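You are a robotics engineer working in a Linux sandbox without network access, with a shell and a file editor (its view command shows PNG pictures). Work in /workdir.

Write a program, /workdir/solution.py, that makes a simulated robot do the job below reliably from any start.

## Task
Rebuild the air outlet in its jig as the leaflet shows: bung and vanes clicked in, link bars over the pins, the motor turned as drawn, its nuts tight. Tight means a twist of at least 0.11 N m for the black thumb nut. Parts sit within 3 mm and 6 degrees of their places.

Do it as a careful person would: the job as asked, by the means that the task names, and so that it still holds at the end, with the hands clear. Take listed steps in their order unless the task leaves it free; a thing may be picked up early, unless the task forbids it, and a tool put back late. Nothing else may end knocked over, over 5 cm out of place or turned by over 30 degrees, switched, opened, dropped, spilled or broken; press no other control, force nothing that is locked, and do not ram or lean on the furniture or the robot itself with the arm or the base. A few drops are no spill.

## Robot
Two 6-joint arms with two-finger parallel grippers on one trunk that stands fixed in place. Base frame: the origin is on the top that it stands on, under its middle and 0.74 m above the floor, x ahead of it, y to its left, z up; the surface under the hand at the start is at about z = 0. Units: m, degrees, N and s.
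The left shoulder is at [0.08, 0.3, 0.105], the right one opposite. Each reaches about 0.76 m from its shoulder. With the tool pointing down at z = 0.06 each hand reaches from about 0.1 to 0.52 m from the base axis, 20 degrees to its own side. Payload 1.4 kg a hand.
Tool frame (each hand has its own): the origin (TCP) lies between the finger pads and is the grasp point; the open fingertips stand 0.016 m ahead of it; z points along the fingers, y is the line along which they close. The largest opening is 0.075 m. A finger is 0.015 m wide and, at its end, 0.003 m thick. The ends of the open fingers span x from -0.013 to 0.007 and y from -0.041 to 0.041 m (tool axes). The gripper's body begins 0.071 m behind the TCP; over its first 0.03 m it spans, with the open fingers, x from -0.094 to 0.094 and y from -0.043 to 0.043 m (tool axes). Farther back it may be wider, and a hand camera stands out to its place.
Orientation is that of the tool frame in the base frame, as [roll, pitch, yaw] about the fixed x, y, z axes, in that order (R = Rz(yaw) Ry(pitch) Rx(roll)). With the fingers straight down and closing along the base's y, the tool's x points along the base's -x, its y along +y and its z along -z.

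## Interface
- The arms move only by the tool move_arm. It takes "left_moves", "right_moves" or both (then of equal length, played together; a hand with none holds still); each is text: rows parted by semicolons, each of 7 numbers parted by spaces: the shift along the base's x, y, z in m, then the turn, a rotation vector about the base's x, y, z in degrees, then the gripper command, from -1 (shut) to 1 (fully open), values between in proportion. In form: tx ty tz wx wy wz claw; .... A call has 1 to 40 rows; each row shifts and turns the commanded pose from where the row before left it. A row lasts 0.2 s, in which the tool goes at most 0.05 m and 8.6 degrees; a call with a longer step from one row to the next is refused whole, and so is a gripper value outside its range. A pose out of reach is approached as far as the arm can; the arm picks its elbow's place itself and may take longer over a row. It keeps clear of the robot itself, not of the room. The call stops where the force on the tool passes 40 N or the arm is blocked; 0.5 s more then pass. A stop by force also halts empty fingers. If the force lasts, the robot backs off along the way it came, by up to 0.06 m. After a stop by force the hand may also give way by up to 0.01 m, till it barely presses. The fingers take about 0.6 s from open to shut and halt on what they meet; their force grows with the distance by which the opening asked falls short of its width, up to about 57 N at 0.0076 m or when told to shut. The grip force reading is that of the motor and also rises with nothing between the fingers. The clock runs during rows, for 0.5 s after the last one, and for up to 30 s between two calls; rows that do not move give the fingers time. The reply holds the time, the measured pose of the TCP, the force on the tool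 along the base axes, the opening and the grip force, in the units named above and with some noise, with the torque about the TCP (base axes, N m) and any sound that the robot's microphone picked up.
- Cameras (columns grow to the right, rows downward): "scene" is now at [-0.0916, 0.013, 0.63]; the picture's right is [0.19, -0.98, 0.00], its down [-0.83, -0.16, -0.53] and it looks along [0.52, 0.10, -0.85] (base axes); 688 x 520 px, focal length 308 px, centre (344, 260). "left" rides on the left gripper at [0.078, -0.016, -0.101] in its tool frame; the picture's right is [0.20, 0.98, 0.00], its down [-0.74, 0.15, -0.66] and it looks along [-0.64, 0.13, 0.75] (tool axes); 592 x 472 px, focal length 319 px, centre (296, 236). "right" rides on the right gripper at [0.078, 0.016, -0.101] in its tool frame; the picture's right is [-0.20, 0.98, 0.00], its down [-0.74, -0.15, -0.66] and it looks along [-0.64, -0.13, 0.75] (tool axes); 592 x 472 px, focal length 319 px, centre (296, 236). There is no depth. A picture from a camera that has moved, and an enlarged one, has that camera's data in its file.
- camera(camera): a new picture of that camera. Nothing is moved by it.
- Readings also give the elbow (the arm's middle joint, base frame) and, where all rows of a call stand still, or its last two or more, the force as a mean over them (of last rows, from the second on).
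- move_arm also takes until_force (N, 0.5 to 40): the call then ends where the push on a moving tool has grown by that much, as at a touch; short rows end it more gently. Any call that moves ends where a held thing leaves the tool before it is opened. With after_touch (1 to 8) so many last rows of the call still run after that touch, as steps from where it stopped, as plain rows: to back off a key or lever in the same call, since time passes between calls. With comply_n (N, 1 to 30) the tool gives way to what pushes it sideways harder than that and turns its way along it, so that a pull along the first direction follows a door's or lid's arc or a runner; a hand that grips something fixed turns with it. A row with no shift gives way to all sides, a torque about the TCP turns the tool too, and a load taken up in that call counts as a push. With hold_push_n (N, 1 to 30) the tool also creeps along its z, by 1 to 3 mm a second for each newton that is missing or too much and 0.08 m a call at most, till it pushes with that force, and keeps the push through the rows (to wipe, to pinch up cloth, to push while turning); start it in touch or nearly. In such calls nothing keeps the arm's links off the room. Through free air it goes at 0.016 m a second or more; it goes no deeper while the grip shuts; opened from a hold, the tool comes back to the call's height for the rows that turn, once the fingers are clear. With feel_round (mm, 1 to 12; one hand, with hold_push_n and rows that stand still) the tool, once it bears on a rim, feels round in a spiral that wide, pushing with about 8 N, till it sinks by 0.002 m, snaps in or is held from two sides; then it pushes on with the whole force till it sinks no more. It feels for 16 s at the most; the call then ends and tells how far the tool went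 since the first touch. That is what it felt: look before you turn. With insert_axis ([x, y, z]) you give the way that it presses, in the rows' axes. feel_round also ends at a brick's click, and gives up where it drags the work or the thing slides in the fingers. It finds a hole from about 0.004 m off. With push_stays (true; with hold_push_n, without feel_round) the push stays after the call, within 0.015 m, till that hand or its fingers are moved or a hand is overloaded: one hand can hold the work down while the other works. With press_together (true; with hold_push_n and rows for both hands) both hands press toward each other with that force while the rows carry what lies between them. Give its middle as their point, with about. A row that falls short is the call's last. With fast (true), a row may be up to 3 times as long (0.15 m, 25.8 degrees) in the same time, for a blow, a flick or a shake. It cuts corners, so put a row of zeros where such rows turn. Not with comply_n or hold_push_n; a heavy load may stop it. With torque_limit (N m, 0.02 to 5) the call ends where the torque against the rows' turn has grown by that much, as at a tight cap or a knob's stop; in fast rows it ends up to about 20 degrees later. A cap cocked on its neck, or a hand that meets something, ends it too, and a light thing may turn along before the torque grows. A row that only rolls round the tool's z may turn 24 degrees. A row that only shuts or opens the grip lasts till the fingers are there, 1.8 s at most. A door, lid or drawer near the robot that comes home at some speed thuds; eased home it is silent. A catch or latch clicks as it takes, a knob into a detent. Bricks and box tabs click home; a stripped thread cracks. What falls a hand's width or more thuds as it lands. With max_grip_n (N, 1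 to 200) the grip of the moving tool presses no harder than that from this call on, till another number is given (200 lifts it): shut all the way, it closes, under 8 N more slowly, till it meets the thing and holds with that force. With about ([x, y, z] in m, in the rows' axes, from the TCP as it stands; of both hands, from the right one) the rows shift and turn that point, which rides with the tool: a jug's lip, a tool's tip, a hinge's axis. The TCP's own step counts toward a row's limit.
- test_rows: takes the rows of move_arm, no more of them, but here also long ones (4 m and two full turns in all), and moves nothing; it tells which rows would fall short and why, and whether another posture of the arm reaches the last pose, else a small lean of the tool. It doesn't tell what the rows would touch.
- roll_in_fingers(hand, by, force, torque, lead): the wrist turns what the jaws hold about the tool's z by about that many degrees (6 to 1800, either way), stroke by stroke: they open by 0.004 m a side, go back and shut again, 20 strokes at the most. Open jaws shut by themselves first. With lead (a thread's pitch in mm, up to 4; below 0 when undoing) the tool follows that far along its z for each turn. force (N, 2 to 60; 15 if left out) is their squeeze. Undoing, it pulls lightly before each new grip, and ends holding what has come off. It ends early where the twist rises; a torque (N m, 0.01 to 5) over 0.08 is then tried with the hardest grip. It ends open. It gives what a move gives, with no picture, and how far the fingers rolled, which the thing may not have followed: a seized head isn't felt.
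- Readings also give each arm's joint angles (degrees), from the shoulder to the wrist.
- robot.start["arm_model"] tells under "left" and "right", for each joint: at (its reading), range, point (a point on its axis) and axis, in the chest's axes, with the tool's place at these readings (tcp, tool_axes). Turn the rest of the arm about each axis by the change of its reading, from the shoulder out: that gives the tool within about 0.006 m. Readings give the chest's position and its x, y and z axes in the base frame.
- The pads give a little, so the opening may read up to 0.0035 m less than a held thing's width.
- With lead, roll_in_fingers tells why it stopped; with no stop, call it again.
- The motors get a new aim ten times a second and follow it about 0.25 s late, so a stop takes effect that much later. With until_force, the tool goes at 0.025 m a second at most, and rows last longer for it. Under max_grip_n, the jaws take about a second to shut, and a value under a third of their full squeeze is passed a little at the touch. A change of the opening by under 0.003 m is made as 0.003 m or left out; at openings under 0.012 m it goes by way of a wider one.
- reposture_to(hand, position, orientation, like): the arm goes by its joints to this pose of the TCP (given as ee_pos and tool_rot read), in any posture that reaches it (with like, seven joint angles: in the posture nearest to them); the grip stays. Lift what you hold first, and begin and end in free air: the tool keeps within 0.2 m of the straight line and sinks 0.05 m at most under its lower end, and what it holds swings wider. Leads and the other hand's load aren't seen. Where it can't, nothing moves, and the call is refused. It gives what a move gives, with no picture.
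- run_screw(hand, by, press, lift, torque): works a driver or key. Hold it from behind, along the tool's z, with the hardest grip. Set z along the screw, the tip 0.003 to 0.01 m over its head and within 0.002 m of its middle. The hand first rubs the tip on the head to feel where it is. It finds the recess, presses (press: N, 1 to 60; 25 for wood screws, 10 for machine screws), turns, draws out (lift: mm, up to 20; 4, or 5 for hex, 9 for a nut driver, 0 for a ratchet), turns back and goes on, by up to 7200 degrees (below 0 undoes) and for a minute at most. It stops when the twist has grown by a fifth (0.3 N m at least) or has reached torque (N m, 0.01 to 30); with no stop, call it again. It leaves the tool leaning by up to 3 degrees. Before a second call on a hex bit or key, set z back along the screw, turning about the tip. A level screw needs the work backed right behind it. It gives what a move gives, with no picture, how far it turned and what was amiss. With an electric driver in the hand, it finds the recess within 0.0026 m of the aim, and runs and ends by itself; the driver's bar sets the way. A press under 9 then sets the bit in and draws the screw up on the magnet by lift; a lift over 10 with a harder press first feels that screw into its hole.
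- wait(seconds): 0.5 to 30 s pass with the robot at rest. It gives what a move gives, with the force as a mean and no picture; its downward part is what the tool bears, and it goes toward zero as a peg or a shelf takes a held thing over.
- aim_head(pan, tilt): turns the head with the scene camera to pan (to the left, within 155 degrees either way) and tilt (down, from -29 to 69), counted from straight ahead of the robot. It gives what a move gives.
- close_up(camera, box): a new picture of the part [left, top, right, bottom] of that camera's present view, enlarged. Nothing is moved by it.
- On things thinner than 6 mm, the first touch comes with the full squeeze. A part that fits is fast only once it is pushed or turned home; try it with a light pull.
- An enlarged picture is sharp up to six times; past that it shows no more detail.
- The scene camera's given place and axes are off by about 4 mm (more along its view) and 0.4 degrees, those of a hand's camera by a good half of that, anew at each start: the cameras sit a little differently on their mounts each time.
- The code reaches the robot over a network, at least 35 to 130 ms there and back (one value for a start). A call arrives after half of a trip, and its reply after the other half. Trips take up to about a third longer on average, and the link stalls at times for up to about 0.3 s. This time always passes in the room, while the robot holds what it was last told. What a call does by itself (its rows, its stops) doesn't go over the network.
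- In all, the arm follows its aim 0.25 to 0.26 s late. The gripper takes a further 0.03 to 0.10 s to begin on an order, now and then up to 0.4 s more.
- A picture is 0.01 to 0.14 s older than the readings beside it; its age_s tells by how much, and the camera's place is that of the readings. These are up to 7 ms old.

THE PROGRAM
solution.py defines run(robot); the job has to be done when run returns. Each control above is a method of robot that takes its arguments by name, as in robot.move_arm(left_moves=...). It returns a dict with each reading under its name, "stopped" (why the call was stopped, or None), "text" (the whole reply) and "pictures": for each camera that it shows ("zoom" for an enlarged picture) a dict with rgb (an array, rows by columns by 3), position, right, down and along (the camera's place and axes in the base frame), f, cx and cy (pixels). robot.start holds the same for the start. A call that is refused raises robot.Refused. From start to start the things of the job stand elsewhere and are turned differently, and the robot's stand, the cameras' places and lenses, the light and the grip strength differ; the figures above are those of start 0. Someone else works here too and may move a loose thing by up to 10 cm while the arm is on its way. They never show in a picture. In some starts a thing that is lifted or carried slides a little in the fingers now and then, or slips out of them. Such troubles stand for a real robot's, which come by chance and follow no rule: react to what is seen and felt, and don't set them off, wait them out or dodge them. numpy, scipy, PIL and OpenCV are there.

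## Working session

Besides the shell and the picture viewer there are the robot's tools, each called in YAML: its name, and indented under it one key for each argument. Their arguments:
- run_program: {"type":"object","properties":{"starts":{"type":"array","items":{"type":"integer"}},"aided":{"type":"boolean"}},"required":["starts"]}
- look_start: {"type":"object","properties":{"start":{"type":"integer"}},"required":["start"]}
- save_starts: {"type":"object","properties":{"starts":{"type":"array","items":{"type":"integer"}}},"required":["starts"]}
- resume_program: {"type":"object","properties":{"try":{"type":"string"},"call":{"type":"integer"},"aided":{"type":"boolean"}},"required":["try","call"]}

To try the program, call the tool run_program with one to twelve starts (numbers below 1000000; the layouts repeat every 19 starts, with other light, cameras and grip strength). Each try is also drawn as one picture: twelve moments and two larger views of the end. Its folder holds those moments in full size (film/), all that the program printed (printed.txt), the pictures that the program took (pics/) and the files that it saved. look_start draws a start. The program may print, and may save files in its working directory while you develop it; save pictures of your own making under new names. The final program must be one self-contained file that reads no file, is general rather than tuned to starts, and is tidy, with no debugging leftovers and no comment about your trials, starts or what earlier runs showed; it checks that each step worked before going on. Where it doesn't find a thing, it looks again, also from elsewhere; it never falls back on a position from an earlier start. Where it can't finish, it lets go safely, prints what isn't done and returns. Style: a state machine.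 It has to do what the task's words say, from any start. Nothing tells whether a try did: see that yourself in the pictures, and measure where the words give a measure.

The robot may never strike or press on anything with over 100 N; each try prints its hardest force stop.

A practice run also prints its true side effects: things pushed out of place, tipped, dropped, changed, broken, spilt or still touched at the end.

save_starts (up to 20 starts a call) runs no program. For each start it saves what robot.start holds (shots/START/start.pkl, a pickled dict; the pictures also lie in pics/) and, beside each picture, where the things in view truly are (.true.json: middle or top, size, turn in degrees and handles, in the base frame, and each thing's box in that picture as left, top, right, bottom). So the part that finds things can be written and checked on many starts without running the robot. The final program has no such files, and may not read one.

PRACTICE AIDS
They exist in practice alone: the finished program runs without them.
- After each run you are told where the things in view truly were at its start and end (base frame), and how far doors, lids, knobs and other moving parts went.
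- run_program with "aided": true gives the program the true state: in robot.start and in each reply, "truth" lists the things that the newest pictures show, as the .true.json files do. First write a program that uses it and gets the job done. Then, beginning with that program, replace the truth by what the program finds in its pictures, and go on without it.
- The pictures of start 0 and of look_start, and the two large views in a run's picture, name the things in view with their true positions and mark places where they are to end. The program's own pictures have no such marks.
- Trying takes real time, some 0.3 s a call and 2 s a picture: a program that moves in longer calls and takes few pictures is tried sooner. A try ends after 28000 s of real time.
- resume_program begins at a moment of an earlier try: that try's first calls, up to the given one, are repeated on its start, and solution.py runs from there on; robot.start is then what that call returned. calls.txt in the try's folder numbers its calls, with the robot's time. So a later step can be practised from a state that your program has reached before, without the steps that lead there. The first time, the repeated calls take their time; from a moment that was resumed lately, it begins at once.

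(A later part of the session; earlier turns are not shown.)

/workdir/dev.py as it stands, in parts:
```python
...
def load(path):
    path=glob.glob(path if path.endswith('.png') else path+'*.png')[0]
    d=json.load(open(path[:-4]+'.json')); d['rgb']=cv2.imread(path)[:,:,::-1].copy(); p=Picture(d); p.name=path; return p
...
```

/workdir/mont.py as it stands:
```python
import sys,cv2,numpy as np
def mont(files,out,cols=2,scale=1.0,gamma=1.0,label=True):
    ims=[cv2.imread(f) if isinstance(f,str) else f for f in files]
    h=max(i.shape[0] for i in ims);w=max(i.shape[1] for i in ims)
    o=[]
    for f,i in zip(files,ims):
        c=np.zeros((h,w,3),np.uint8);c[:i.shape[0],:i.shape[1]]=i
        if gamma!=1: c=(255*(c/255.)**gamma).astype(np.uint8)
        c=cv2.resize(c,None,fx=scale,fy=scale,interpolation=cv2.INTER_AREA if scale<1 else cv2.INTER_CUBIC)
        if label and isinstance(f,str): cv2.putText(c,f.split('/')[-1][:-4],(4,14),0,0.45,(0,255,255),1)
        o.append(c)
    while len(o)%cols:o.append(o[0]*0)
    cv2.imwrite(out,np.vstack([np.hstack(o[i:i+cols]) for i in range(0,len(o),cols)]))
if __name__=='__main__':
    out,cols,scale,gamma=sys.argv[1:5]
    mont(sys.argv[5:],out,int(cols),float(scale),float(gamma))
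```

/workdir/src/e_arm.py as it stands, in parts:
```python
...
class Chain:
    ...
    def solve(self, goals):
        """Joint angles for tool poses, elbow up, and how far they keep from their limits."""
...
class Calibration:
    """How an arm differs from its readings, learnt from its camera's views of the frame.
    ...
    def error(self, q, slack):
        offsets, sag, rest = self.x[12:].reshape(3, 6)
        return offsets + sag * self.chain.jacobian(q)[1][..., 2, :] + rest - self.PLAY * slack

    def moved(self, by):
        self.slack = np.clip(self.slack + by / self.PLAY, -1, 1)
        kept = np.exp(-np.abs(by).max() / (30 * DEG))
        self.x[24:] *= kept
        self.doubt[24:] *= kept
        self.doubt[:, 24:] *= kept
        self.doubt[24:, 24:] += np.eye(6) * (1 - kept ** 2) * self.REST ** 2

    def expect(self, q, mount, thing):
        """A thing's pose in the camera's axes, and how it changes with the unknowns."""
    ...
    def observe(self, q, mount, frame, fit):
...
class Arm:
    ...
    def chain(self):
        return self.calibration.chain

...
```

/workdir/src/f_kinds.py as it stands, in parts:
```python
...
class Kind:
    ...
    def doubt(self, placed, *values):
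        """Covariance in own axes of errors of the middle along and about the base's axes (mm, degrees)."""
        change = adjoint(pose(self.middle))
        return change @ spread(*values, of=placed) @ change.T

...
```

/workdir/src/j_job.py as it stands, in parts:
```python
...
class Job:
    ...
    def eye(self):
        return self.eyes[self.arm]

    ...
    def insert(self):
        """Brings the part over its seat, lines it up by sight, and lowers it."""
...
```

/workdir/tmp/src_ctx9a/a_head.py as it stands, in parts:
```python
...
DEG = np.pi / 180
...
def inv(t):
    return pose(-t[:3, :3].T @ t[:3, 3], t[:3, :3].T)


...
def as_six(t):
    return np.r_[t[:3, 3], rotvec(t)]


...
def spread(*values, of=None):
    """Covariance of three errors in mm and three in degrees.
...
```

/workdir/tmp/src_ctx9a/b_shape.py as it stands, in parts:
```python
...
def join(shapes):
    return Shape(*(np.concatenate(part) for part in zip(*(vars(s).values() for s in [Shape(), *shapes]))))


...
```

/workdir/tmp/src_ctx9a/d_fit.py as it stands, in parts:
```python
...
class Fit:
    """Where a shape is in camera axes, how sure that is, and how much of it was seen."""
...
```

```bash
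cd /workdir; cp -r src tmp/src_ctx11a; ls tmp/*.pkl | tail -20; for r in runs/031_start* runs/027_start*; do echo "== $r"; grep -v "^calls" $r/printed.txt | cut -c1-130; done
```

```text
tmp/dump.pkl
tmp/fr_a.pkl
tmp/fr_b.pkl
tmp/fr_c.pkl
tmp/fr_d.pkl
tmp/held.pkl
tmp/log.pkl
tmp/parts.pkl
tmp/side12.pkl
tmp/side13.pkl
tmp/side14.pkl
tmp/state.pkl
tmp/sweep.pkl
tmp/vane.pkl
tmp/views.pkl
tmp/world.pkl
== runs/031_start45
The outlet is rebuilt.
== runs/031_start46
nut 1, insert: stopped in row 24 (right hand): the held thing left the tool; the commanded pose is now the measured one
The outlet is rebuilt.
== runs/031_start47
drain bung, insert: the right arm does not reach there
The outlet is rebuilt.
== runs/031_start48
drain bung, plan: no hand can bring it to its place
nut 1, press: it stands 5 mm over its seat and 2 mm beside it
nut 2, plan: no hand can bring it to its place
The outlet is rebuilt.
== runs/031_start49
The outlet is rebuilt.
== runs/031_start50
drain bung: it clicked in, but the picture does not bear that out
The outlet is rebuilt.
== runs/031_start51
vane 1, pick: the hand does not get round it
motor, pick: the hand does not get round it
nut 2: it is not where it was
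nut 2, find: it is not found
nut 2, find: it is not found
nut 2, find: it is not found
nut 2, find: stopped in row 40 (right hand): the arm was blocked; the commanded pose is now the measured one
nut 2, find: it is not found
nut 2, find: it is not found
nut 2, find: it is not found
nut 2, find: it is not found
SKIPPED nut 2
The outlet is rebuilt.
== runs/031_start52
vane 4, pick: the hand does not get round it
The outlet is rebuilt.
== runs/031_start53
nut 1: it is not where it was
The outlet is rebuilt.
== runs/031_start54
drain bung: it is not where it was
The outlet is rebuilt.
== runs/031_start55
drain bung, pick: the fingers shut to 20.4 mm
nut 1: it is not where it was
nut 2, pick: the hand does not get round it
nut 2, pick: the hand does not get round it
nut 2, set_down: stopped in row 26 (right hand): the held thing left the tool; the commanded pose is now the measured one
The outlet is rebuilt.
== runs/031_start56
drain bung, pick: the fingers shut to 20.2 mm
nut 1, pick: the hand does not get round it
The outlet is rebuilt.
== runs/027_start33
nut 1, wind: stopped in row 15 (right hand): the held thing left the tool; the commanded pose is now the measured one
The outlet is rebuilt.
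== runs/027_start34
drain bung: it is not where it was
The outlet is rebuilt.
== runs/027_start35
The outlet is rebuilt.
== runs/027_start36
nut 2, pick: the hand does not get round it
The outlet is rebuilt.
== runs/027_start37
nut 1: it is not where it was
nut 2: it is not where it was
The outlet is rebuilt.
== runs/027_start38
nut 2, press: it stands 5 mm over its seat
The outlet is rebuilt.
== runs/027_start39
The outlet is rebuilt.
== runs/027_start40
link bar 1, plan: no hand can bring it to its place
solution.py:2335: RuntimeWarning: invalid value encountered in arccos
  m=s.move; L('  move',m.arm.side,'final' if m.final else 'relay','cost %.1f'%m.cost,'to',m.put[:3,3]*1000,'lean %.0f>%.0f'%tuple(
The outlet is rebuilt.
== runs/027_start41
nut 1: it is not where it was
nut 1, wind: stopped in row 25 (right hand): the held thing left the tool; the commanded pose is now the measured one
nut 1, wind: stopped in row 21 (right hand): the held thing left the tool; the commanded pose is now the measured one
nut 1, wind: stopped in row 16 (right hand): the held thing left the tool; the commanded pose is now the measured one
nut 1, wind: stopped in row 13 (right hand): the held thing left the tool; the commanded pose is now the measured one
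nut 1, wind: stopped in row 13 (right hand): the held thing left the tool; the commanded pose is now the measured one
nut 1, wind: stopped in row 13 (right hand): the held thing left the tool; the commanded pose is now the measured one
nut 1, wind: stopped in row 14 (right hand): the held thing left the tool; the commanded pose is now the measured one
nut 1, wind: stopped in row 14 (right hand): the held thing left the tool; the commanded pose is now the measured one
SKIPPED nut 1
The outlet is rebuilt.
== runs/027_start42
motor: it is not where it was
motor: it is not where it was
motor, insert: the frame is not seen
motor, insert: the frame is not seen
motor, insert: the frame is not seen
motor, insert: the frame is not seen
motor, check: it does not sit in its place
motor, plan: no hand can bring it to its place
motor, find: it is not found
SKIPPED motor
nut 1, insert: the frame is not seen
nut 1, insert: the frame is not seen
nut 1, insert: the frame is not seen
nut 1, insert: the frame is not seen
nut 1, insert: the frame is not seen
nut 1, insert: the frame is not seen
nut 1, insert: the frame is not seen
nut 1, insert: the frame is not seen
SKIPPED nut 1
nut 2, insert: the frame is not seen
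nut 2, insert: the frame is not seen
nut 2, insert: the frame is not seen
nut 2, insert: the frame is not seen
nut 2, insert: the frame is not seen
nut 2, insert: the frame is not seen
nut 2, insert: the frame is not seen
nut 2, insert: the frame is not seen
SKIPPED nut 2
The outlet is rebuilt.
== runs/027_start43
The outlet is rebuilt.
== runs/027_start44
The outlet is rebuilt.
```

```bash
cd /workdir; python3 - <<'E'
import pickle,numpy as np
for f in 'abcd':
    o=pickle.load(open('tmp/fr_%s.pkl'%f,'rb'))
    print(f,len(o),set(x['run'] for x in o))
    for x in o:
        s,n,c=x['best'][:3]
        if c>60 or s<0.75 or n<100: print('  ',x['run'][4:],x['call'],x['name'],x['state'],'%.2f n%d chi%.0f'%(s,n,c),x['ok'],np.round(x['moved'],1), ' | '.join('%.2f n%d c%.0f'%tuple(t[:3]) for t in x['fits']))
E
```

```text
a 515 {'031_start50', '027_start33', '031_start46', '031_start45', '031_start48', '027_start34', '027_start35', '027_start37', '031_start49', '031_start47'}
   start45 53 drain bung set_down 0.00 n0 chi0 False [0. 0. 0.] 0.00 n0 c0 | 0.00 n0 c0 | 0.00 n0 c0
   start45 347 nut 1 set_down 0.00 n0 chi0 False [0. 0. 0.] 0.00 n0 c0 | 0.00 n0 c0 | 0.00 n0 c0
   start45 375 nut 1 check 0.80 n95 chi1 True [ 0.3 -0.4 -0. ] 0.81 n96 c4 | 0.81 n99 c4 | 0.80 n95 c1
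   start45 452 nut 2 set_down 0.00 n0 chi0 False [0. 0. 0.] 0.00 n0 c0 | 0.00 n0 c0 | 0.00 n0 c0
   start46 61 drain bung set_down 0.00 n0 chi0 False [0. 0. 0.] 0.00 n0 c0 | 0.00 n0 c0 | 0.00 n0 c0
   start46 338 motor set_down 0.00 n0 chi0 False [0. 0. 0.] 0.00 n0 c0 | 0.00 n0 c0 | 0.00 n0 c0
   start46 371 nut 1 set_down 0.00 n0 chi0 False [0. 0. 0.] 0.00 n0 c0 | 0.00 n0 c0 | 0.00 n0 c0
   start46 400 nut 1 set_down 0.00 n0 chi0 False [0. 0. 0.] 0.00 n0 c0 | 0.00 n0 c0 | 0.00 n0 c0
   start46 505 nut 2 set_down 0.00 n0 chi0 False [0. 0. 0.] 0.00 n0 c0 | 0.00 n0 c0 | 0.00 n0 c0
   start47 60 drain bung set_down 0.00 n0 chi0 False [0. 0. 0.] 0.00 n0 c0 | 0.00 n0 c0 | 0.00 n0 c0
   start47 324 motor set_down 0.00 n0 chi0 False [0. 0. 0.] 0.00 n0 c0 | 0.00 n0 c0 | 0.00 n0 c0
   start47 451 nut 2 set_down 0.00 n0 chi0 False [0. 0. 0.] 0.00 n0 c0 | 0.00 n0 c0 | 0.00 n0 c0
   start47 476 nut 2 check 1.00 n79 chi5 False [0. 0. 0.] 1.00 n79 c5
   start48 85 drain bung set_down 0.00 n0 chi0 False [0. 0. 0.] 0.00 n0 c0 | 0.00 n0 c0 | 0.00 n0 c0
   start48 381 motor set_down 0.00 n0 chi0 False [0. 0. 0.] 0.00 n0 c0 | 0.00 n0 c0 | 0.00 n0 c0
   start48 417 nut 1 set_down 0.00 n0 chi0 False [0. 0. 0.] 0.00 n0 c0 | 0.00 n0 c0 | 0.00 n0 c0
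   start49 394 nut 1 set_down 0.00 n0 chi0 False [0. 0. 0.] 0.00 n0 c0 | 0.00 n0 c0 | 0.00 n0 c0
   start49 517 nut 2 insert 0.90 n95 chi1 True [ 0.  -0.1 -0.1] 0.90 n95 c1
   start49 527 nut 2 check 1.00 n60 chi41 False [0. 0. 0.] 0.67 n40 c0 | 1.00 n60 c41 | 0.67 n40 c0
   start49 592 nut 2 check_nut 0.74 n211 chi11 True [ 0.1  0.3 -0.5] 0.73 n213 c11 | 0.74 n211 c11 | 0.74 n215 c9
   start50 105 drain bung check 0.99 n232 chi101 True [-0.1  0.3 -7.8] 0.79 n224 c178 | 0.84 n222 c154 | 0.99 n232 c101
   start50 106 drain bung check 0.99 n264 chi66 True [2.2 0.2 2.8] 0.99 n270 c68 | 0.99 n264 c66 | 0.99 n249 c66
   start50 334 link bar 2 set_down 0.00 n0 chi0 False [0. 0. 0.] 0.00 n0 c0 | 0.00 n0 c0 | 0.00 n0 c0
   start50 369 motor set_down 0.00 n0 chi0 False [0. 0. 0.] 0.00 n0 c0 | 0.00 n0 c0 | 0.00 n0 c0
   start50 401 nut 1 set_down 0.00 n0 chi0 False [0. 0. 0.] 0.00 n0 c0 | 0.00 n0 c0 | 0.00 n0 c0
   start50 426 nut 1 check 0.85 n99 chi19 True [ 0.3 -1.2 -1. ] 0.83 n97 c18 | 0.83 n97 c13 | 0.85 n99 c19
   start50 505 nut 2 set_down 0.00 n0 chi0 False [0. 0. 0.] 0.00 n0 c0 | 0.00 n0 c0 | 0.00 n0 c0
   start50 522 nut 2 insert 0.95 n96 chi49 True [-0.5 -1.  -0.9] 0.92 n93 c49 | 0.95 n96 c49 | 0.95 n96 c49
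   start50 530 nut 2 check 0.00 n60 chi1 False [0. 0. 0.] 0.00 n60 c2 | 0.00 n60 c1 | 0.00 n60 c1
   start33 52 drain bung set_down 0.00 n0 chi0 False [0. 0. 0.] 0.00 n0 c0 | 0.00 n0 c0 | 0.00 n0 c0
   start33 458 nut 2 check 1.00 n92 chi4 True [ 0.2  0.  -0.3] 1.00 n92 c4
   start33 521 nut 2 check_nut 0.74 n248 chi30 True [ 0.4  0.1 -0.5] 0.74 n248 c30 | 0.73 n248 c30 | 0.73 n247 c30
   start34 69 drain bung set_down 0.00 n0 chi0 False [0. 0. 0.] 0.00 n0 c0 | 0.00 n0 c0 | 0.00 n0 c0
   start34 337 motor set_down 0.00 n0 chi0 False [0. 0. 0.] 0.00 n0 c0 | 0.00 n0 c0 | 0.00 n0 c0
   start34 459 nut 1 check_nut 0.74 n216 chi8 True [ 0.1 -0.3 -0.1] 0.74 n215 c8 | 0.74 n215 c8 | 0.74 n216 c8
   start34 484 nut 2 check 1.00 n97 chi4 True [ 0.1  0.4 -0.2] 1.00 n97 c4
   start34 547 nut 2 check_nut 0.65 n241 chi4 True [ 0.  -0.1 -0.2] 0.56 n219 c47 | 0.64 n237 c4 | 0.65 n241 c4
   start35 65 drain bung set_down 0.00 n0 chi0 False [0. 0. 0.] 0.00 n0 c0 | 0.00 n0 c0 | 0.00 n0 c0
   start35 458 nut 2 check 1.00 n63 chi65 False [0. 0. 0.] 0.65 n41 c2 | 1.00 n63 c65 | 0.65 n41 c2
   start35 523 nut 2 check_nut 0.69 n268 chi31 True [ 0.1 -0.3 -0.4] 0.69 n268 c31 | 0.69 n267 c31 | 0.69 n267 c31
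   start37 124 drain bung check 0.97 n95 chi8 True [-0.9  0.8 -1. ] 0.97 n95 c8
   start37 414 nut 1 set_down 0.00 n0 chi0 False [0. 0. 0.] 0.00 n0 c0 | 0.00 n0 c0 | 0.00 n0 c0
   start37 440 nut 1 check 0.72 n106 chi2 True [ 0.5 -0.2  0.3] 0.72 n106 c2 | 0.72 n105 c2 | 0.72 n105 c2
   start37 534 nut 2 check 1.00 n73 chi1 False [0. 0. 0.] 1.00 n73 c1
   start37 582 nut 2 check 0.92 n72 chi0 False [0. 0. 0.] 0.92 n72 c0
b 508 {'031_start55', '031_start54', '031_start51', '027_start38', '027_start40', '027_start43', '031_start56', '031_start52', '031_start53', '027_start41'}
   start51 430 nut 1 set_down 0.00 n0 chi0 False [0. 0. 0.] 0.00 n0 c0 | 0.00 n0 c0 | 0.00 n0 c0
   start51 451 nut 1 insert 0.89 n154 chi71 True [-0.9  0.  -1.5] 0.89 n154 c71 | 0.88 n152 c73 | 0.88 n153 c72
   start51 535 nut 2 set_down 0.00 n0 chi0 False [0. 0. 0.] 0.00 n0 c0 | 0.00 n0 c0 | 0.00 n0 c0
   start51 550 nut 2 insert 0.84 n151 chi72 True [-2.2  4.9  2.3] 0.43 n54 c65 | 0.83 n150 c73 | 0.84 n151 c72
   start51 552 nut 2 insert 0.87 n109 chi176 False [0. 0. 0.] 0.63 n82 c104 | 0.87 n109 c176 | 0.50 n62 c75
   start51 560 nut 2 check 1.00 n55 chi44 False [0. 0. 0.] 0.00 n0 c0 | 0.84 n53 c75 | 1.00 n55 c44
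   start51 561 nut 2 check 0.93 n283 chi68 True [-2.8  1.9 -0.4] 0.92 n285 c68 | 0.92 n276 c73 | 0.93 n283 c68
   start52 442 nut 1 set_down 0.00 n0 chi0 False [0. 0. 0.] 0.00 n0 c0 | 0.00 n0 c0 | 0.00 n0 c0
   start52 555 nut 2 check 1.00 n83 chi7 True [ 0.2  0.9 -0.2] 1.00 n83 c7
   start53 316 motor set_down 0.00 n0 chi0 False [0. 0. 0.] 0.00 n0 c0 | 0.00 n0 c0 | 0.00 n0 c0
   start54 72 drain bung set_down 0.00 n0 chi0 False [0. 0. 0.] 0.00 n0 c0 | 0.00 n0 c0 | 0.00 n0 c0
   start54 359 motor set_down 0.00 n0 chi0 False [0. 0. 0.] 0.00 n0 c0 | 0.00 n0 c0 | 0.00 n0 c0
   start54 404 nut 1 check 0.67 n67 chi2 False [0. 0. 0.] 0.67 n68 c2 | 0.67 n67 c2 | 0.67 n67 c2
   start54 496 nut 2 check 1.00 n61 chi48 False [0. 0. 0.] 0.52 n31 c0 | 1.00 n61 c48 | 1.00 n61 c48
   start55 67 drain bung set_down 0.96 n25 chi1 False [0. 0. 0.] 0.96 n25 c1
   start55 361 nut 1 set_down 0.00 n0 chi0 False [0. 0. 0.] 0.00 n0 c0 | 0.00 n0 c0 | 0.00 n0 c0
   start56 367 motor set_down 0.00 n0 chi0 False [0. 0. 0.] 0.00 n0 c0 | 0.00 n0 c0 | 0.00 n0 c0
   start56 416 nut 1 set_down 0.00 n0 chi0 False [0. 0. 0.] 0.00 n0 c0 | 0.00 n0 c0 | 0.00 n0 c0
   start56 532 nut 2 check 0.97 n86 chi21 True [ 0.8 -0.1 -0.6] 0.97 n86 c21
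   start38 62 drain bung set_down 0.00 n0 chi0 False [0. 0. 0.] 0.00 n0 c0 | 0.00 n0 c0 | 0.00 n0 c0
   start38 356 nut 1 set_down 0.00 n0 chi0 False [0. 0. 0.] 0.00 n0 c0 | 0.00 n0 c0 | 0.00 n0 c0
   start38 452 nut 2 set_down 0.00 n0 chi0 False [0. 0. 0.] 0.00 n0 c0 | 0.00 n0 c0 | 0.00 n0 c0
   start38 491 nut 2 check 0.98 n60 chi60 False [0. 0. 0.] 0.71 n41 c2 | 0.98 n60 c60 | 0.98 n60 c60
   start40 68 drain bung set_down 0.00 n0 chi0 False [0. 0. 0.] 0.00 n0 c0 | 0.00 n0 c0 | 0.00 n0 c0
   start40 358 motor check 0.74 n201 chi13 True [-0.   1.2 -0.9] 0.72 n192 c116 | 0.74 n200 c13 | 0.74 n201 c13
   start40 368 nut 1 set_down 0.00 n0 chi0 False [0. 0. 0.] 0.00 n0 c0 | 0.00 n0 c0 | 0.00 n0 c0
   start40 477 nut 2 set_down 0.00 n0 chi0 False [0. 0. 0.] 0.00 n0 c0 | 0.00 n0 c0 | 0.00 n0 c0
   start41 365 nut 1 set_down 0.00 n0 chi0 False [0. 0. 0.] 0.00 n0 c0 | 0.00 n0 c0 | 0.00 n0 c0
   start41 391 nut 1 check 0.63 n89 chi1 True [ 0.4 -0.2 -0. ] 0.63 n89 c1 | 0.61 n88 c1 | 0.61 n86 c1
   start41 535 nut 2 set_down 0.97 n42 chi4 False [0. 0. 0.] 0.97 n42 c4
   start41 561 nut 2 check 1.00 n97 chi9 True [ 0.1  0.6 -0.4] 1.00 n97 c9
   start43 47 drain bung set_down 0.00 n0 chi0 False [0. 0. 0.] 0.00 n0 c0 | 0.00 n0 c0 | 0.00 n0 c0
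   start43 478 nut 2 set_down 0.00 n0 chi0 False [0. 0. 0.] 0.00 n0 c0 | 0.00 n0 c0 | 0.00 n0 c0
   start43 494 nut 2 insert 0.63 n107 chi2 True [0.2 0.7 0.9] 0.63 n107 c2 | 0.63 n107 c2 | 0.62 n105 c2
   start43 504 nut 2 check 1.00 n65 chi23 False [0. 0. 0.] 0.54 n35 c0 | 1.00 n66 c23 | 1.00 n65 c23
c 312 {'031_start50', '031_start46', '031_start45', '031_start48', '031_start49', '031_start47'}
   start45 53 drain bung set_down 0.00 n0 chi0 False [0. 0. 0.] 0.00 n0 c0 | 0.00 n0 c0 | 0.00 n0 c0
   start45 347 nut 1 set_down 0.00 n0 chi0 False [0. 0. 0.] 0.00 n0 c0 | 0.00 n0 c0 | 0.00 n0 c0
   start45 375 nut 1 check 0.81 n95 chi1 True [ 0.3 -0.4  0. ] 0.80 n96 c4 | 0.80 n95 c1 | 0.81 n95 c1
   start45 452 nut 2 set_down 0.00 n0 chi0 False [0. 0. 0.] 0.00 n0 c0 | 0.00 n0 c0 | 0.00 n0 c0
   start46 61 drain bung set_down 0.00 n0 chi0 False [0. 0. 0.] 0.00 n0 c0 | 0.00 n0 c0 | 0.00 n0 c0
   start46 338 motor set_down 0.00 n0 chi0 False [0. 0. 0.] 0.00 n0 c0 | 0.00 n0 c0 | 0.00 n0 c0
   start46 371 nut 1 set_down 0.00 n0 chi0 False [0. 0. 0.] 0.00 n0 c0 | 0.00 n0 c0 | 0.00 n0 c0
   start46 400 nut 1 set_down 0.00 n0 chi0 False [0. 0. 0.] 0.00 n0 c0 | 0.00 n0 c0 | 0.00 n0 c0
   start46 505 nut 2 set_down 0.00 n0 chi0 False [0. 0. 0.] 0.00 n0 c0 | 0.00 n0 c0 | 0.00 n0 c0
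   start47 60 drain bung set_down 0.00 n0 chi0 False [0. 0. 0.] 0.00 n0 c0 | 0.00 n0 c0 | 0.00 n0 c0
   start47 324 motor set_down 0.00 n0 chi0 False [0. 0. 0.] 0.00 n0 c0 | 0.00 n0 c0 | 0.00 n0 c0
   start47 451 nut 2 set_down 0.00 n0 chi0 False [0. 0. 0.] 0.00 n0 c0 | 0.00 n0 c0 | 0.00 n0 c0
   start47 476 nut 2 check 1.00 n79 chi5 False [0. 0. 0.] 1.00 n79 c5
   start48 85 drain bung set_down 0.00 n0 chi0 False [0. 0. 0.] 0.00 n0 c0 | 0.00 n0 c0 | 0.00 n0 c0
   start48 381 motor set_down 0.00 n0 chi0 False [0. 0. 0.] 0.00 n0 c0 | 0.00 n0 c0 | 0.00 n0 c0
   start48 417 nut 1 set_down 0.00 n0 chi0 False [0. 0. 0.] 0.00 n0 c0 | 0.00 n0 c0 | 0.00 n0 c0
   start49 394 nut 1 set_down 0.00 n0 chi0 False [0. 0. 0.] 0.00 n0 c0 | 0.00 n0 c0 | 0.00 n0 c0
   start49 517 nut 2 insert 0.90 n95 chi1 True [ 0.  -0.1 -0.1] 0.90 n95 c1
   start49 527 nut 2 check 1.00 n60 chi41 False [0. 0. 0.] 0.67 n40 c0 | 1.00 n60 c41 | 0.67 n40 c0
   start50 105 drain bung check 0.99 n232 chi101 True [-0.1  0.3 -7.8] 0.79 n224 c178 | 0.84 n222 c154 | 0.99 n232 c101
   start50 106 drain bung check 0.99 n266 chi66 True [2.2 0.2 2.8] 0.99 n268 c68 | 0.99 n266 c66 | 0.99 n260 c66
   start50 334 link bar 2 set_down 0.00 n0 chi0 False [0. 0. 0.] 0.00 n0 c0 | 0.00 n0 c0 | 0.00 n0 c0
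   start50 369 motor set_down 0.00 n0 chi0 False [0. 0. 0.] 0.00 n0 c0 | 0.00 n0 c0 | 0.00 n0 c0
   start50 401 nut 1 set_down 0.00 n0 chi0 False [0. 0. 0.] 0.00 n0 c0 | 0.00 n0 c0 | 0.00 n0 c0
   start50 426 nut 1 check 0.85 n99 chi19 True [ 0.3 -1.2 -1. ] 0.83 n97 c18 | 0.83 n97 c13 | 0.85 n99 c19
   start50 505 nut 2 set_down 0.00 n0 chi0 False [0. 0. 0.] 0.00 n0 c0 | 0.00 n0 c0 | 0.00 n0 c0
   start50 522 nut 2 insert 0.93 n96 chi49 True [-0.5 -1.  -0.9] 0.92 n93 c49 | 0.96 n94 c62 | 0.93 n96 c49
   start50 530 nut 2 check 0.00 n60 chi1 False [0. 0. 0.] 0.00 n60 c2 | 0.00 n60 c1 | 0.00 n60 c1
d 297 {'031_start55', '031_start54', '031_start51', '031_start56', '031_start52', '031_start53'}
   start51 430 nut 1 set_down 0.00 n0 chi0 False [0. 0. 0.] 0.00 n0 c0 | 0.00 n0 c0 | 0.00 n0 c0
   start51 451 nut 1 insert 0.89 n155 chi72 True [-0.8  0.  -1.5] 0.87 n152 c71 | 0.87 n152 c71 | 0.89 n155 c72
   start51 535 nut 2 set_down 0.00 n0 chi0 False [0. 0. 0.] 0.00 n0 c0 | 0.00 n0 c0 | 0.00 n0 c0
   start51 550 nut 2 insert 0.84 n151 chi72 True [-2.2  4.9  2.3] 0.43 n54 c65 | 0.82 n149 c72 | 0.84 n151 c72
   start51 552 nut 2 insert 0.85 n107 chi175 False [0. 0. 0.] 0.64 n83 c104 | 0.85 n107 c175 | 0.54 n64 c82
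   start51 560 nut 2 check 1.00 n56 chi44 False [0. 0. 0.] 0.00 n0 c0 | 0.84 n53 c75 | 1.00 n56 c44
   start51 561 nut 2 check 0.94 n282 chi68 True [-2.7  1.9 -0.4] 0.94 n282 c68 | 0.93 n283 c67 | 0.93 n278 c68
   start52 442 nut 1 set_down 0.00 n0 chi0 False [0. 0. 0.] 0.00 n0 c0 | 0.00 n0 c0 | 0.00 n0 c0
   start52 555 nut 2 check 1.00 n83 chi7 True [ 0.2  0.9 -0.2] 1.00 n83 c7
   start53 316 motor set_down 0.00 n0 chi0 False [0. 0. 0.] 0.00 n0 c0 | 0.00 n0 c0 | 0.00 n0 c0
   start54 72 drain bung set_down 0.00 n0 chi0 False [0. 0. 0.] 0.00 n0 c0 | 0.00 n0 c0 | 0.00 n0 c0
   start54 359 motor set_down 0.00 n0 chi0 False [0. 0. 0.] 0.00 n0 c0 | 0.00 n0 c0 | 0.00 n0 c0
   start54 404 nut 1 check 0.88 n72 chi15 False [0. 0. 0.] 0.67 n68 c2 | 0.88 n72 c15 | 0.67 n68 c2
   start54 496 nut 2 check 1.00 n61 chi48 False [0. 0. 0.] 0.52 n31 c0 | 1.00 n61 c48 | 1.00 n61 c48
   start55 67 drain bung set_down 0.96 n25 chi1 False [0. 0. 0.] 0.96 n25 c1
   start55 361 nut 1 set_down 0.00 n0 chi0 False [0. 0. 0.] 0.00 n0 c0 | 0.00 n0 c0 | 0.00 n0 c0
   start56 367 motor set_down 0.00 n0 chi0 False [0. 0. 0.] 0.00 n0 c0 | 0.00 n0 c0 | 0.00 n0 c0
   start56 416 nut 1 set_down 0.00 n0 chi0 False [0. 0. 0.] 0.00 n0 c0 | 0.00 n0 c0 | 0.00 n0 c0
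   start56 532 nut 2 check 0.97 n86 chi21 True [ 0.8 -0.1 -0.6] 0.97 n86 c21
```

```bash
cd /workdir; cat tmp/mod.py
```

```text
"""compares kinematic error models on recorded frame fits"""
import sys; sys.path.insert(0,'.')
from dev import *
np.set_printoptions(linewidth=220,formatter={'float':lambda v:'%5.1f'%v})
R=[r for f in('a','b') for r in pickle.load(open('tmp/fr_%s.pkl'%f,'rb')) if r['ok'] and r['best'][0]>.88 and r['best'][1]>140]
G={}
for r in R: G.setdefault((r['run'],r['obs']['side']),[]).append(r['obs'])
PLAY=Calibration.PLAY
def predict(x,c,q,slack,mode):
    tool,J=c.jacobian(q); Jz=J[:,2,:]
    d=x[12:18]; rest=x[18:24]*Jz-PLAY*slack
    if mode=='A': T=c.tool(q+d+rest)
    elif mode=='B':
        T=c.tool(q+d+rest); T[:,:3,3]-=(c.tool(q+d)-tool)[:,:3,3]
    elif mode=='C':  # wrist part only is compensated
        w=x[24:30]*(0,0,0,1,1,1); T=c.tool(q+d+w+rest); T[:,:3,3]-=(c.tool(q+w)-tool)[:,:3,3]
    elif mode[0]=='D':  # damped joint-space compensation
        lam=float(mode[1:]); W=np.array([1,1,1,.2,.2,.2])
        e=np.einsum('nij,j->ni',J,d)*(1,1,1,0,0,0)*W; A=J*W[:,None]
        dq=np.einsum('nji,nj->ni',A,np.linalg.solve(A@A.swapaxes(1,2)+lam**2*np.eye(6),e[...,None])[...,0])
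        T=c.tool(q+d-dq+rest)
    elif mode=='E':  # compensated at the start posture by j1..j3 only = const offsets, wide prior
        T=c.tool(q+d+rest)
    return c.foot@offset(x[:6])@inv(c.foot)@T@offset(x[6:12])
def fit(obs,side,mode):
    c=Chain(dict(arm_model=obs[0]['model']),side); q=np.array([o['q'] for o in obs]); sl=np.array([o['slack'] for o in obs])
    sd=np.r_[np.array([11,11,7])*MM,np.array([.7,.7,.9])*DEG,np.full(3,.5*MM),np.full(3,.2*DEG),np.full(6,(6 if mode=='E' else 2)*DEG),np.full(6,1.5*DEG),np.full(6,2*DEG)]
    Ws=[]
    for o,T,J in zip(obs,*c.jacobian(q)):
        S=adjoint(inv(o['frame'])@pose(T[:3,3]))@J
        Ws.append(np.linalg.cholesky(np.linalg.inv(o['cov']+spread(.05,.05,.05,.02,.02,.02)+S@S.T*(.12*DEG)**2)).T)
    def res(z):
        T=predict(z*sd,c,q,sl,mode)
        return np.concatenate([W@as_six(inv(inv(t@o['mount'])@o['frame'])@o['pose']) for W,t,o in zip(Ws,T,obs)])
    z=np.zeros(30)
    for it in range(4):
        r=res(z); J=np.array([(res(z+1e-3*e)-r)/1e-3 for e in np.eye(30)]).T
        H=J.T@J+np.eye(30); z=z-np.linalg.solve(H,J.T@r+z)
    r=res(z); return r@r+z@z+np.linalg.slogdet(H)[1],r@r/len(r),z*sd
if __name__=='__main__':
    modes=sys.argv[1:]; tot=np.zeros(len(modes))
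    for (run,side),obs in G.items():
        if len(obs)<12: continue
        F=[fit(obs,side,m) for m in modes]; tot+=[f[0] for f in F]
        print(run[-2:],side[0],len(obs),' '.join('%5.0f'%f[0] for f in F),'| chi %.2f'%F[0][1],'foot',F[0][2][:3]*1000,F[1][2][:3]*1000,'d',np.degrees(F[1][2][12:18]))
    print(tot)
```

```bash
cd /workdir; cat > tmp/seq.py <<'E'
"""sequential prediction error of the calibration filter on recorded frame fits"""
import sys; sys.path.insert(0,'.')
from dev import *
np.set_printoptions(linewidth=220,formatter={'float':lambda v:'%5.2f'%v})
R=[r for f in('a','b') for r in pickle.load(open('tmp/fr_%s.pkl'%f,'rb')) if r['ok']]
G={}
for r in R: G.setdefault((r['run'],r['obs']['side']),[]).append(r)
N=spread(.05,.05,.05,.02,.02,.02)
def go(mode,k0=12,REST=.12):
    out=[];Calibration.REST=REST*DEG
    for (run,side),rs in G.items():
        c=Calibration(dict(arm_model=rs[0]['obs']['model']),side); q=None
        for i,r in enumerate(rs):
            o=r['obs']
            if q is not None: c.moved((o['q']-q)*(1 if r['state']=='check' or rs[i-1]['state']==r['state'] else 3))
            q=o['q']; c.slack=o['slack']
            tool=lambda:c.chain.tool(q+c.error(q,c.slack))
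            t0=tool(); g,s=c.expect(q,o['mount'],o['frame']); a=as_six(inv(g)@o['pose']); chi=a@np.linalg.solve(s@c.doubt@s.T+o['cov']+N,a)
            if mode=='rest' and chi>k0: c.doubt[24:,24:]+=np.eye(6)*c.REST**2*(chi/k0-1)
            if mode=='all' and chi>k0: c.doubt*=chi/k0
            if mode=='both' and chi>k0:
                c.doubt[24:,24:]+=np.eye(6)*c.REST**2*(chi/k0-1); c.doubt[12:18,12:18]+=np.eye(6)*c.REST**2*(chi/k0-1)
            if mode=='walk': c.doubt[12:18,12:18]+=np.eye(6)*(k0*.01*DEG)**2
            c.observe(q,o['mount'],o['frame'],Fit(o['pose'],o['cov'],1,1))
            # fit-only error of the tcp: the fit's own estimate of the tool against the prediction
            if i>=6 and r['best'][0]>.9 and r['best'][1]>150:
                T=o['frame']@inv(o['pose'])@inv(o['mount']); out.append((np.linalg.norm((T-t0)[:3,3])*1000,chi,r['state']=='insert' and rs[i-1]['state']!='insert',np.linalg.norm((T-tool())[:3,3])*1000))
    out=np.array(out); f=out[:,2]>0
    print(mode,k0,REST,'all',np.percentile(out[:,0],[50,90,99,100]),'first',np.percentile(out[f,0],[50,90,99,100]),'chi',np.percentile(out[:,1],[50,90,99,100]),'after',np.percentile(out[:,3],[50,90,99,100]))
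go('none'); go('rest'); go('rest',6); go('all',20); go('both'); go('walk',3); go('walk',8); go('none',REST=.2); go('rest',REST=.2)
E
python3 tmp/seq.py
```

```text
none 12 0.12 all [ 0.86  2.11  4.23  7.02] first [ 1.28  2.92  5.21  7.02] chi [ 5.76 20.77 51.96 112.19] after [ 0.12  0.38  0.98  1.43]
rest 12 0.12 all [ 0.90  2.08  3.91  7.12] first [ 1.27  3.08  4.56  7.12] chi [ 5.83 19.65 47.52 104.97] after [ 0.10  0.33  0.86  1.40]
rest 6 0.12 all [ 0.90  2.06  3.63  6.68] first [ 1.34  3.00  4.87  6.68] chi [ 5.61 19.60 45.67 95.97] after [ 0.08  0.29  0.87  1.36]
all 20 0.12 all [ 0.93  2.30  7.00 18686.35] first [ 1.43  3.34  7.07  9.01] chi [ 5.59 20.65 60.07 141.09] after [ 0.12  0.38  5.60 58150.00]
both 12 0.12 all [ 0.90  2.10  3.80  7.01] first [ 1.25  2.83  4.49  7.01] chi [ 5.01 18.62 47.22 78.61] after [ 0.10  0.29  0.78  1.32]
walk 3 0.12 all [ 0.88  2.11  3.81  7.18] first [ 1.27  2.86  4.59  7.18] chi [ 5.66 19.62 52.13 102.43] after [ 0.11  0.35  0.88  1.38]
walk 8 0.12 all [ 0.94  2.19  3.57  7.48] first [ 1.29  2.86  4.12  7.48] chi [ 5.49 18.60 53.71 89.67] after [ 0.07  0.30  0.83  1.25]
none 12 0.2 all [ 0.90  2.14  3.62  8.21] first [ 1.40  2.92  4.69  8.21] chi [ 2.82 10.61 31.71 51.42] after [ 0.08  0.29  0.89  1.39]
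rest 12 0.2 all [ 0.91  2.08  3.39  8.28] first [ 1.40  2.81  4.72  8.28] chi [ 3.07 10.61 27.72 51.98] after [ 0.08  0.28  0.86  1.35]
```

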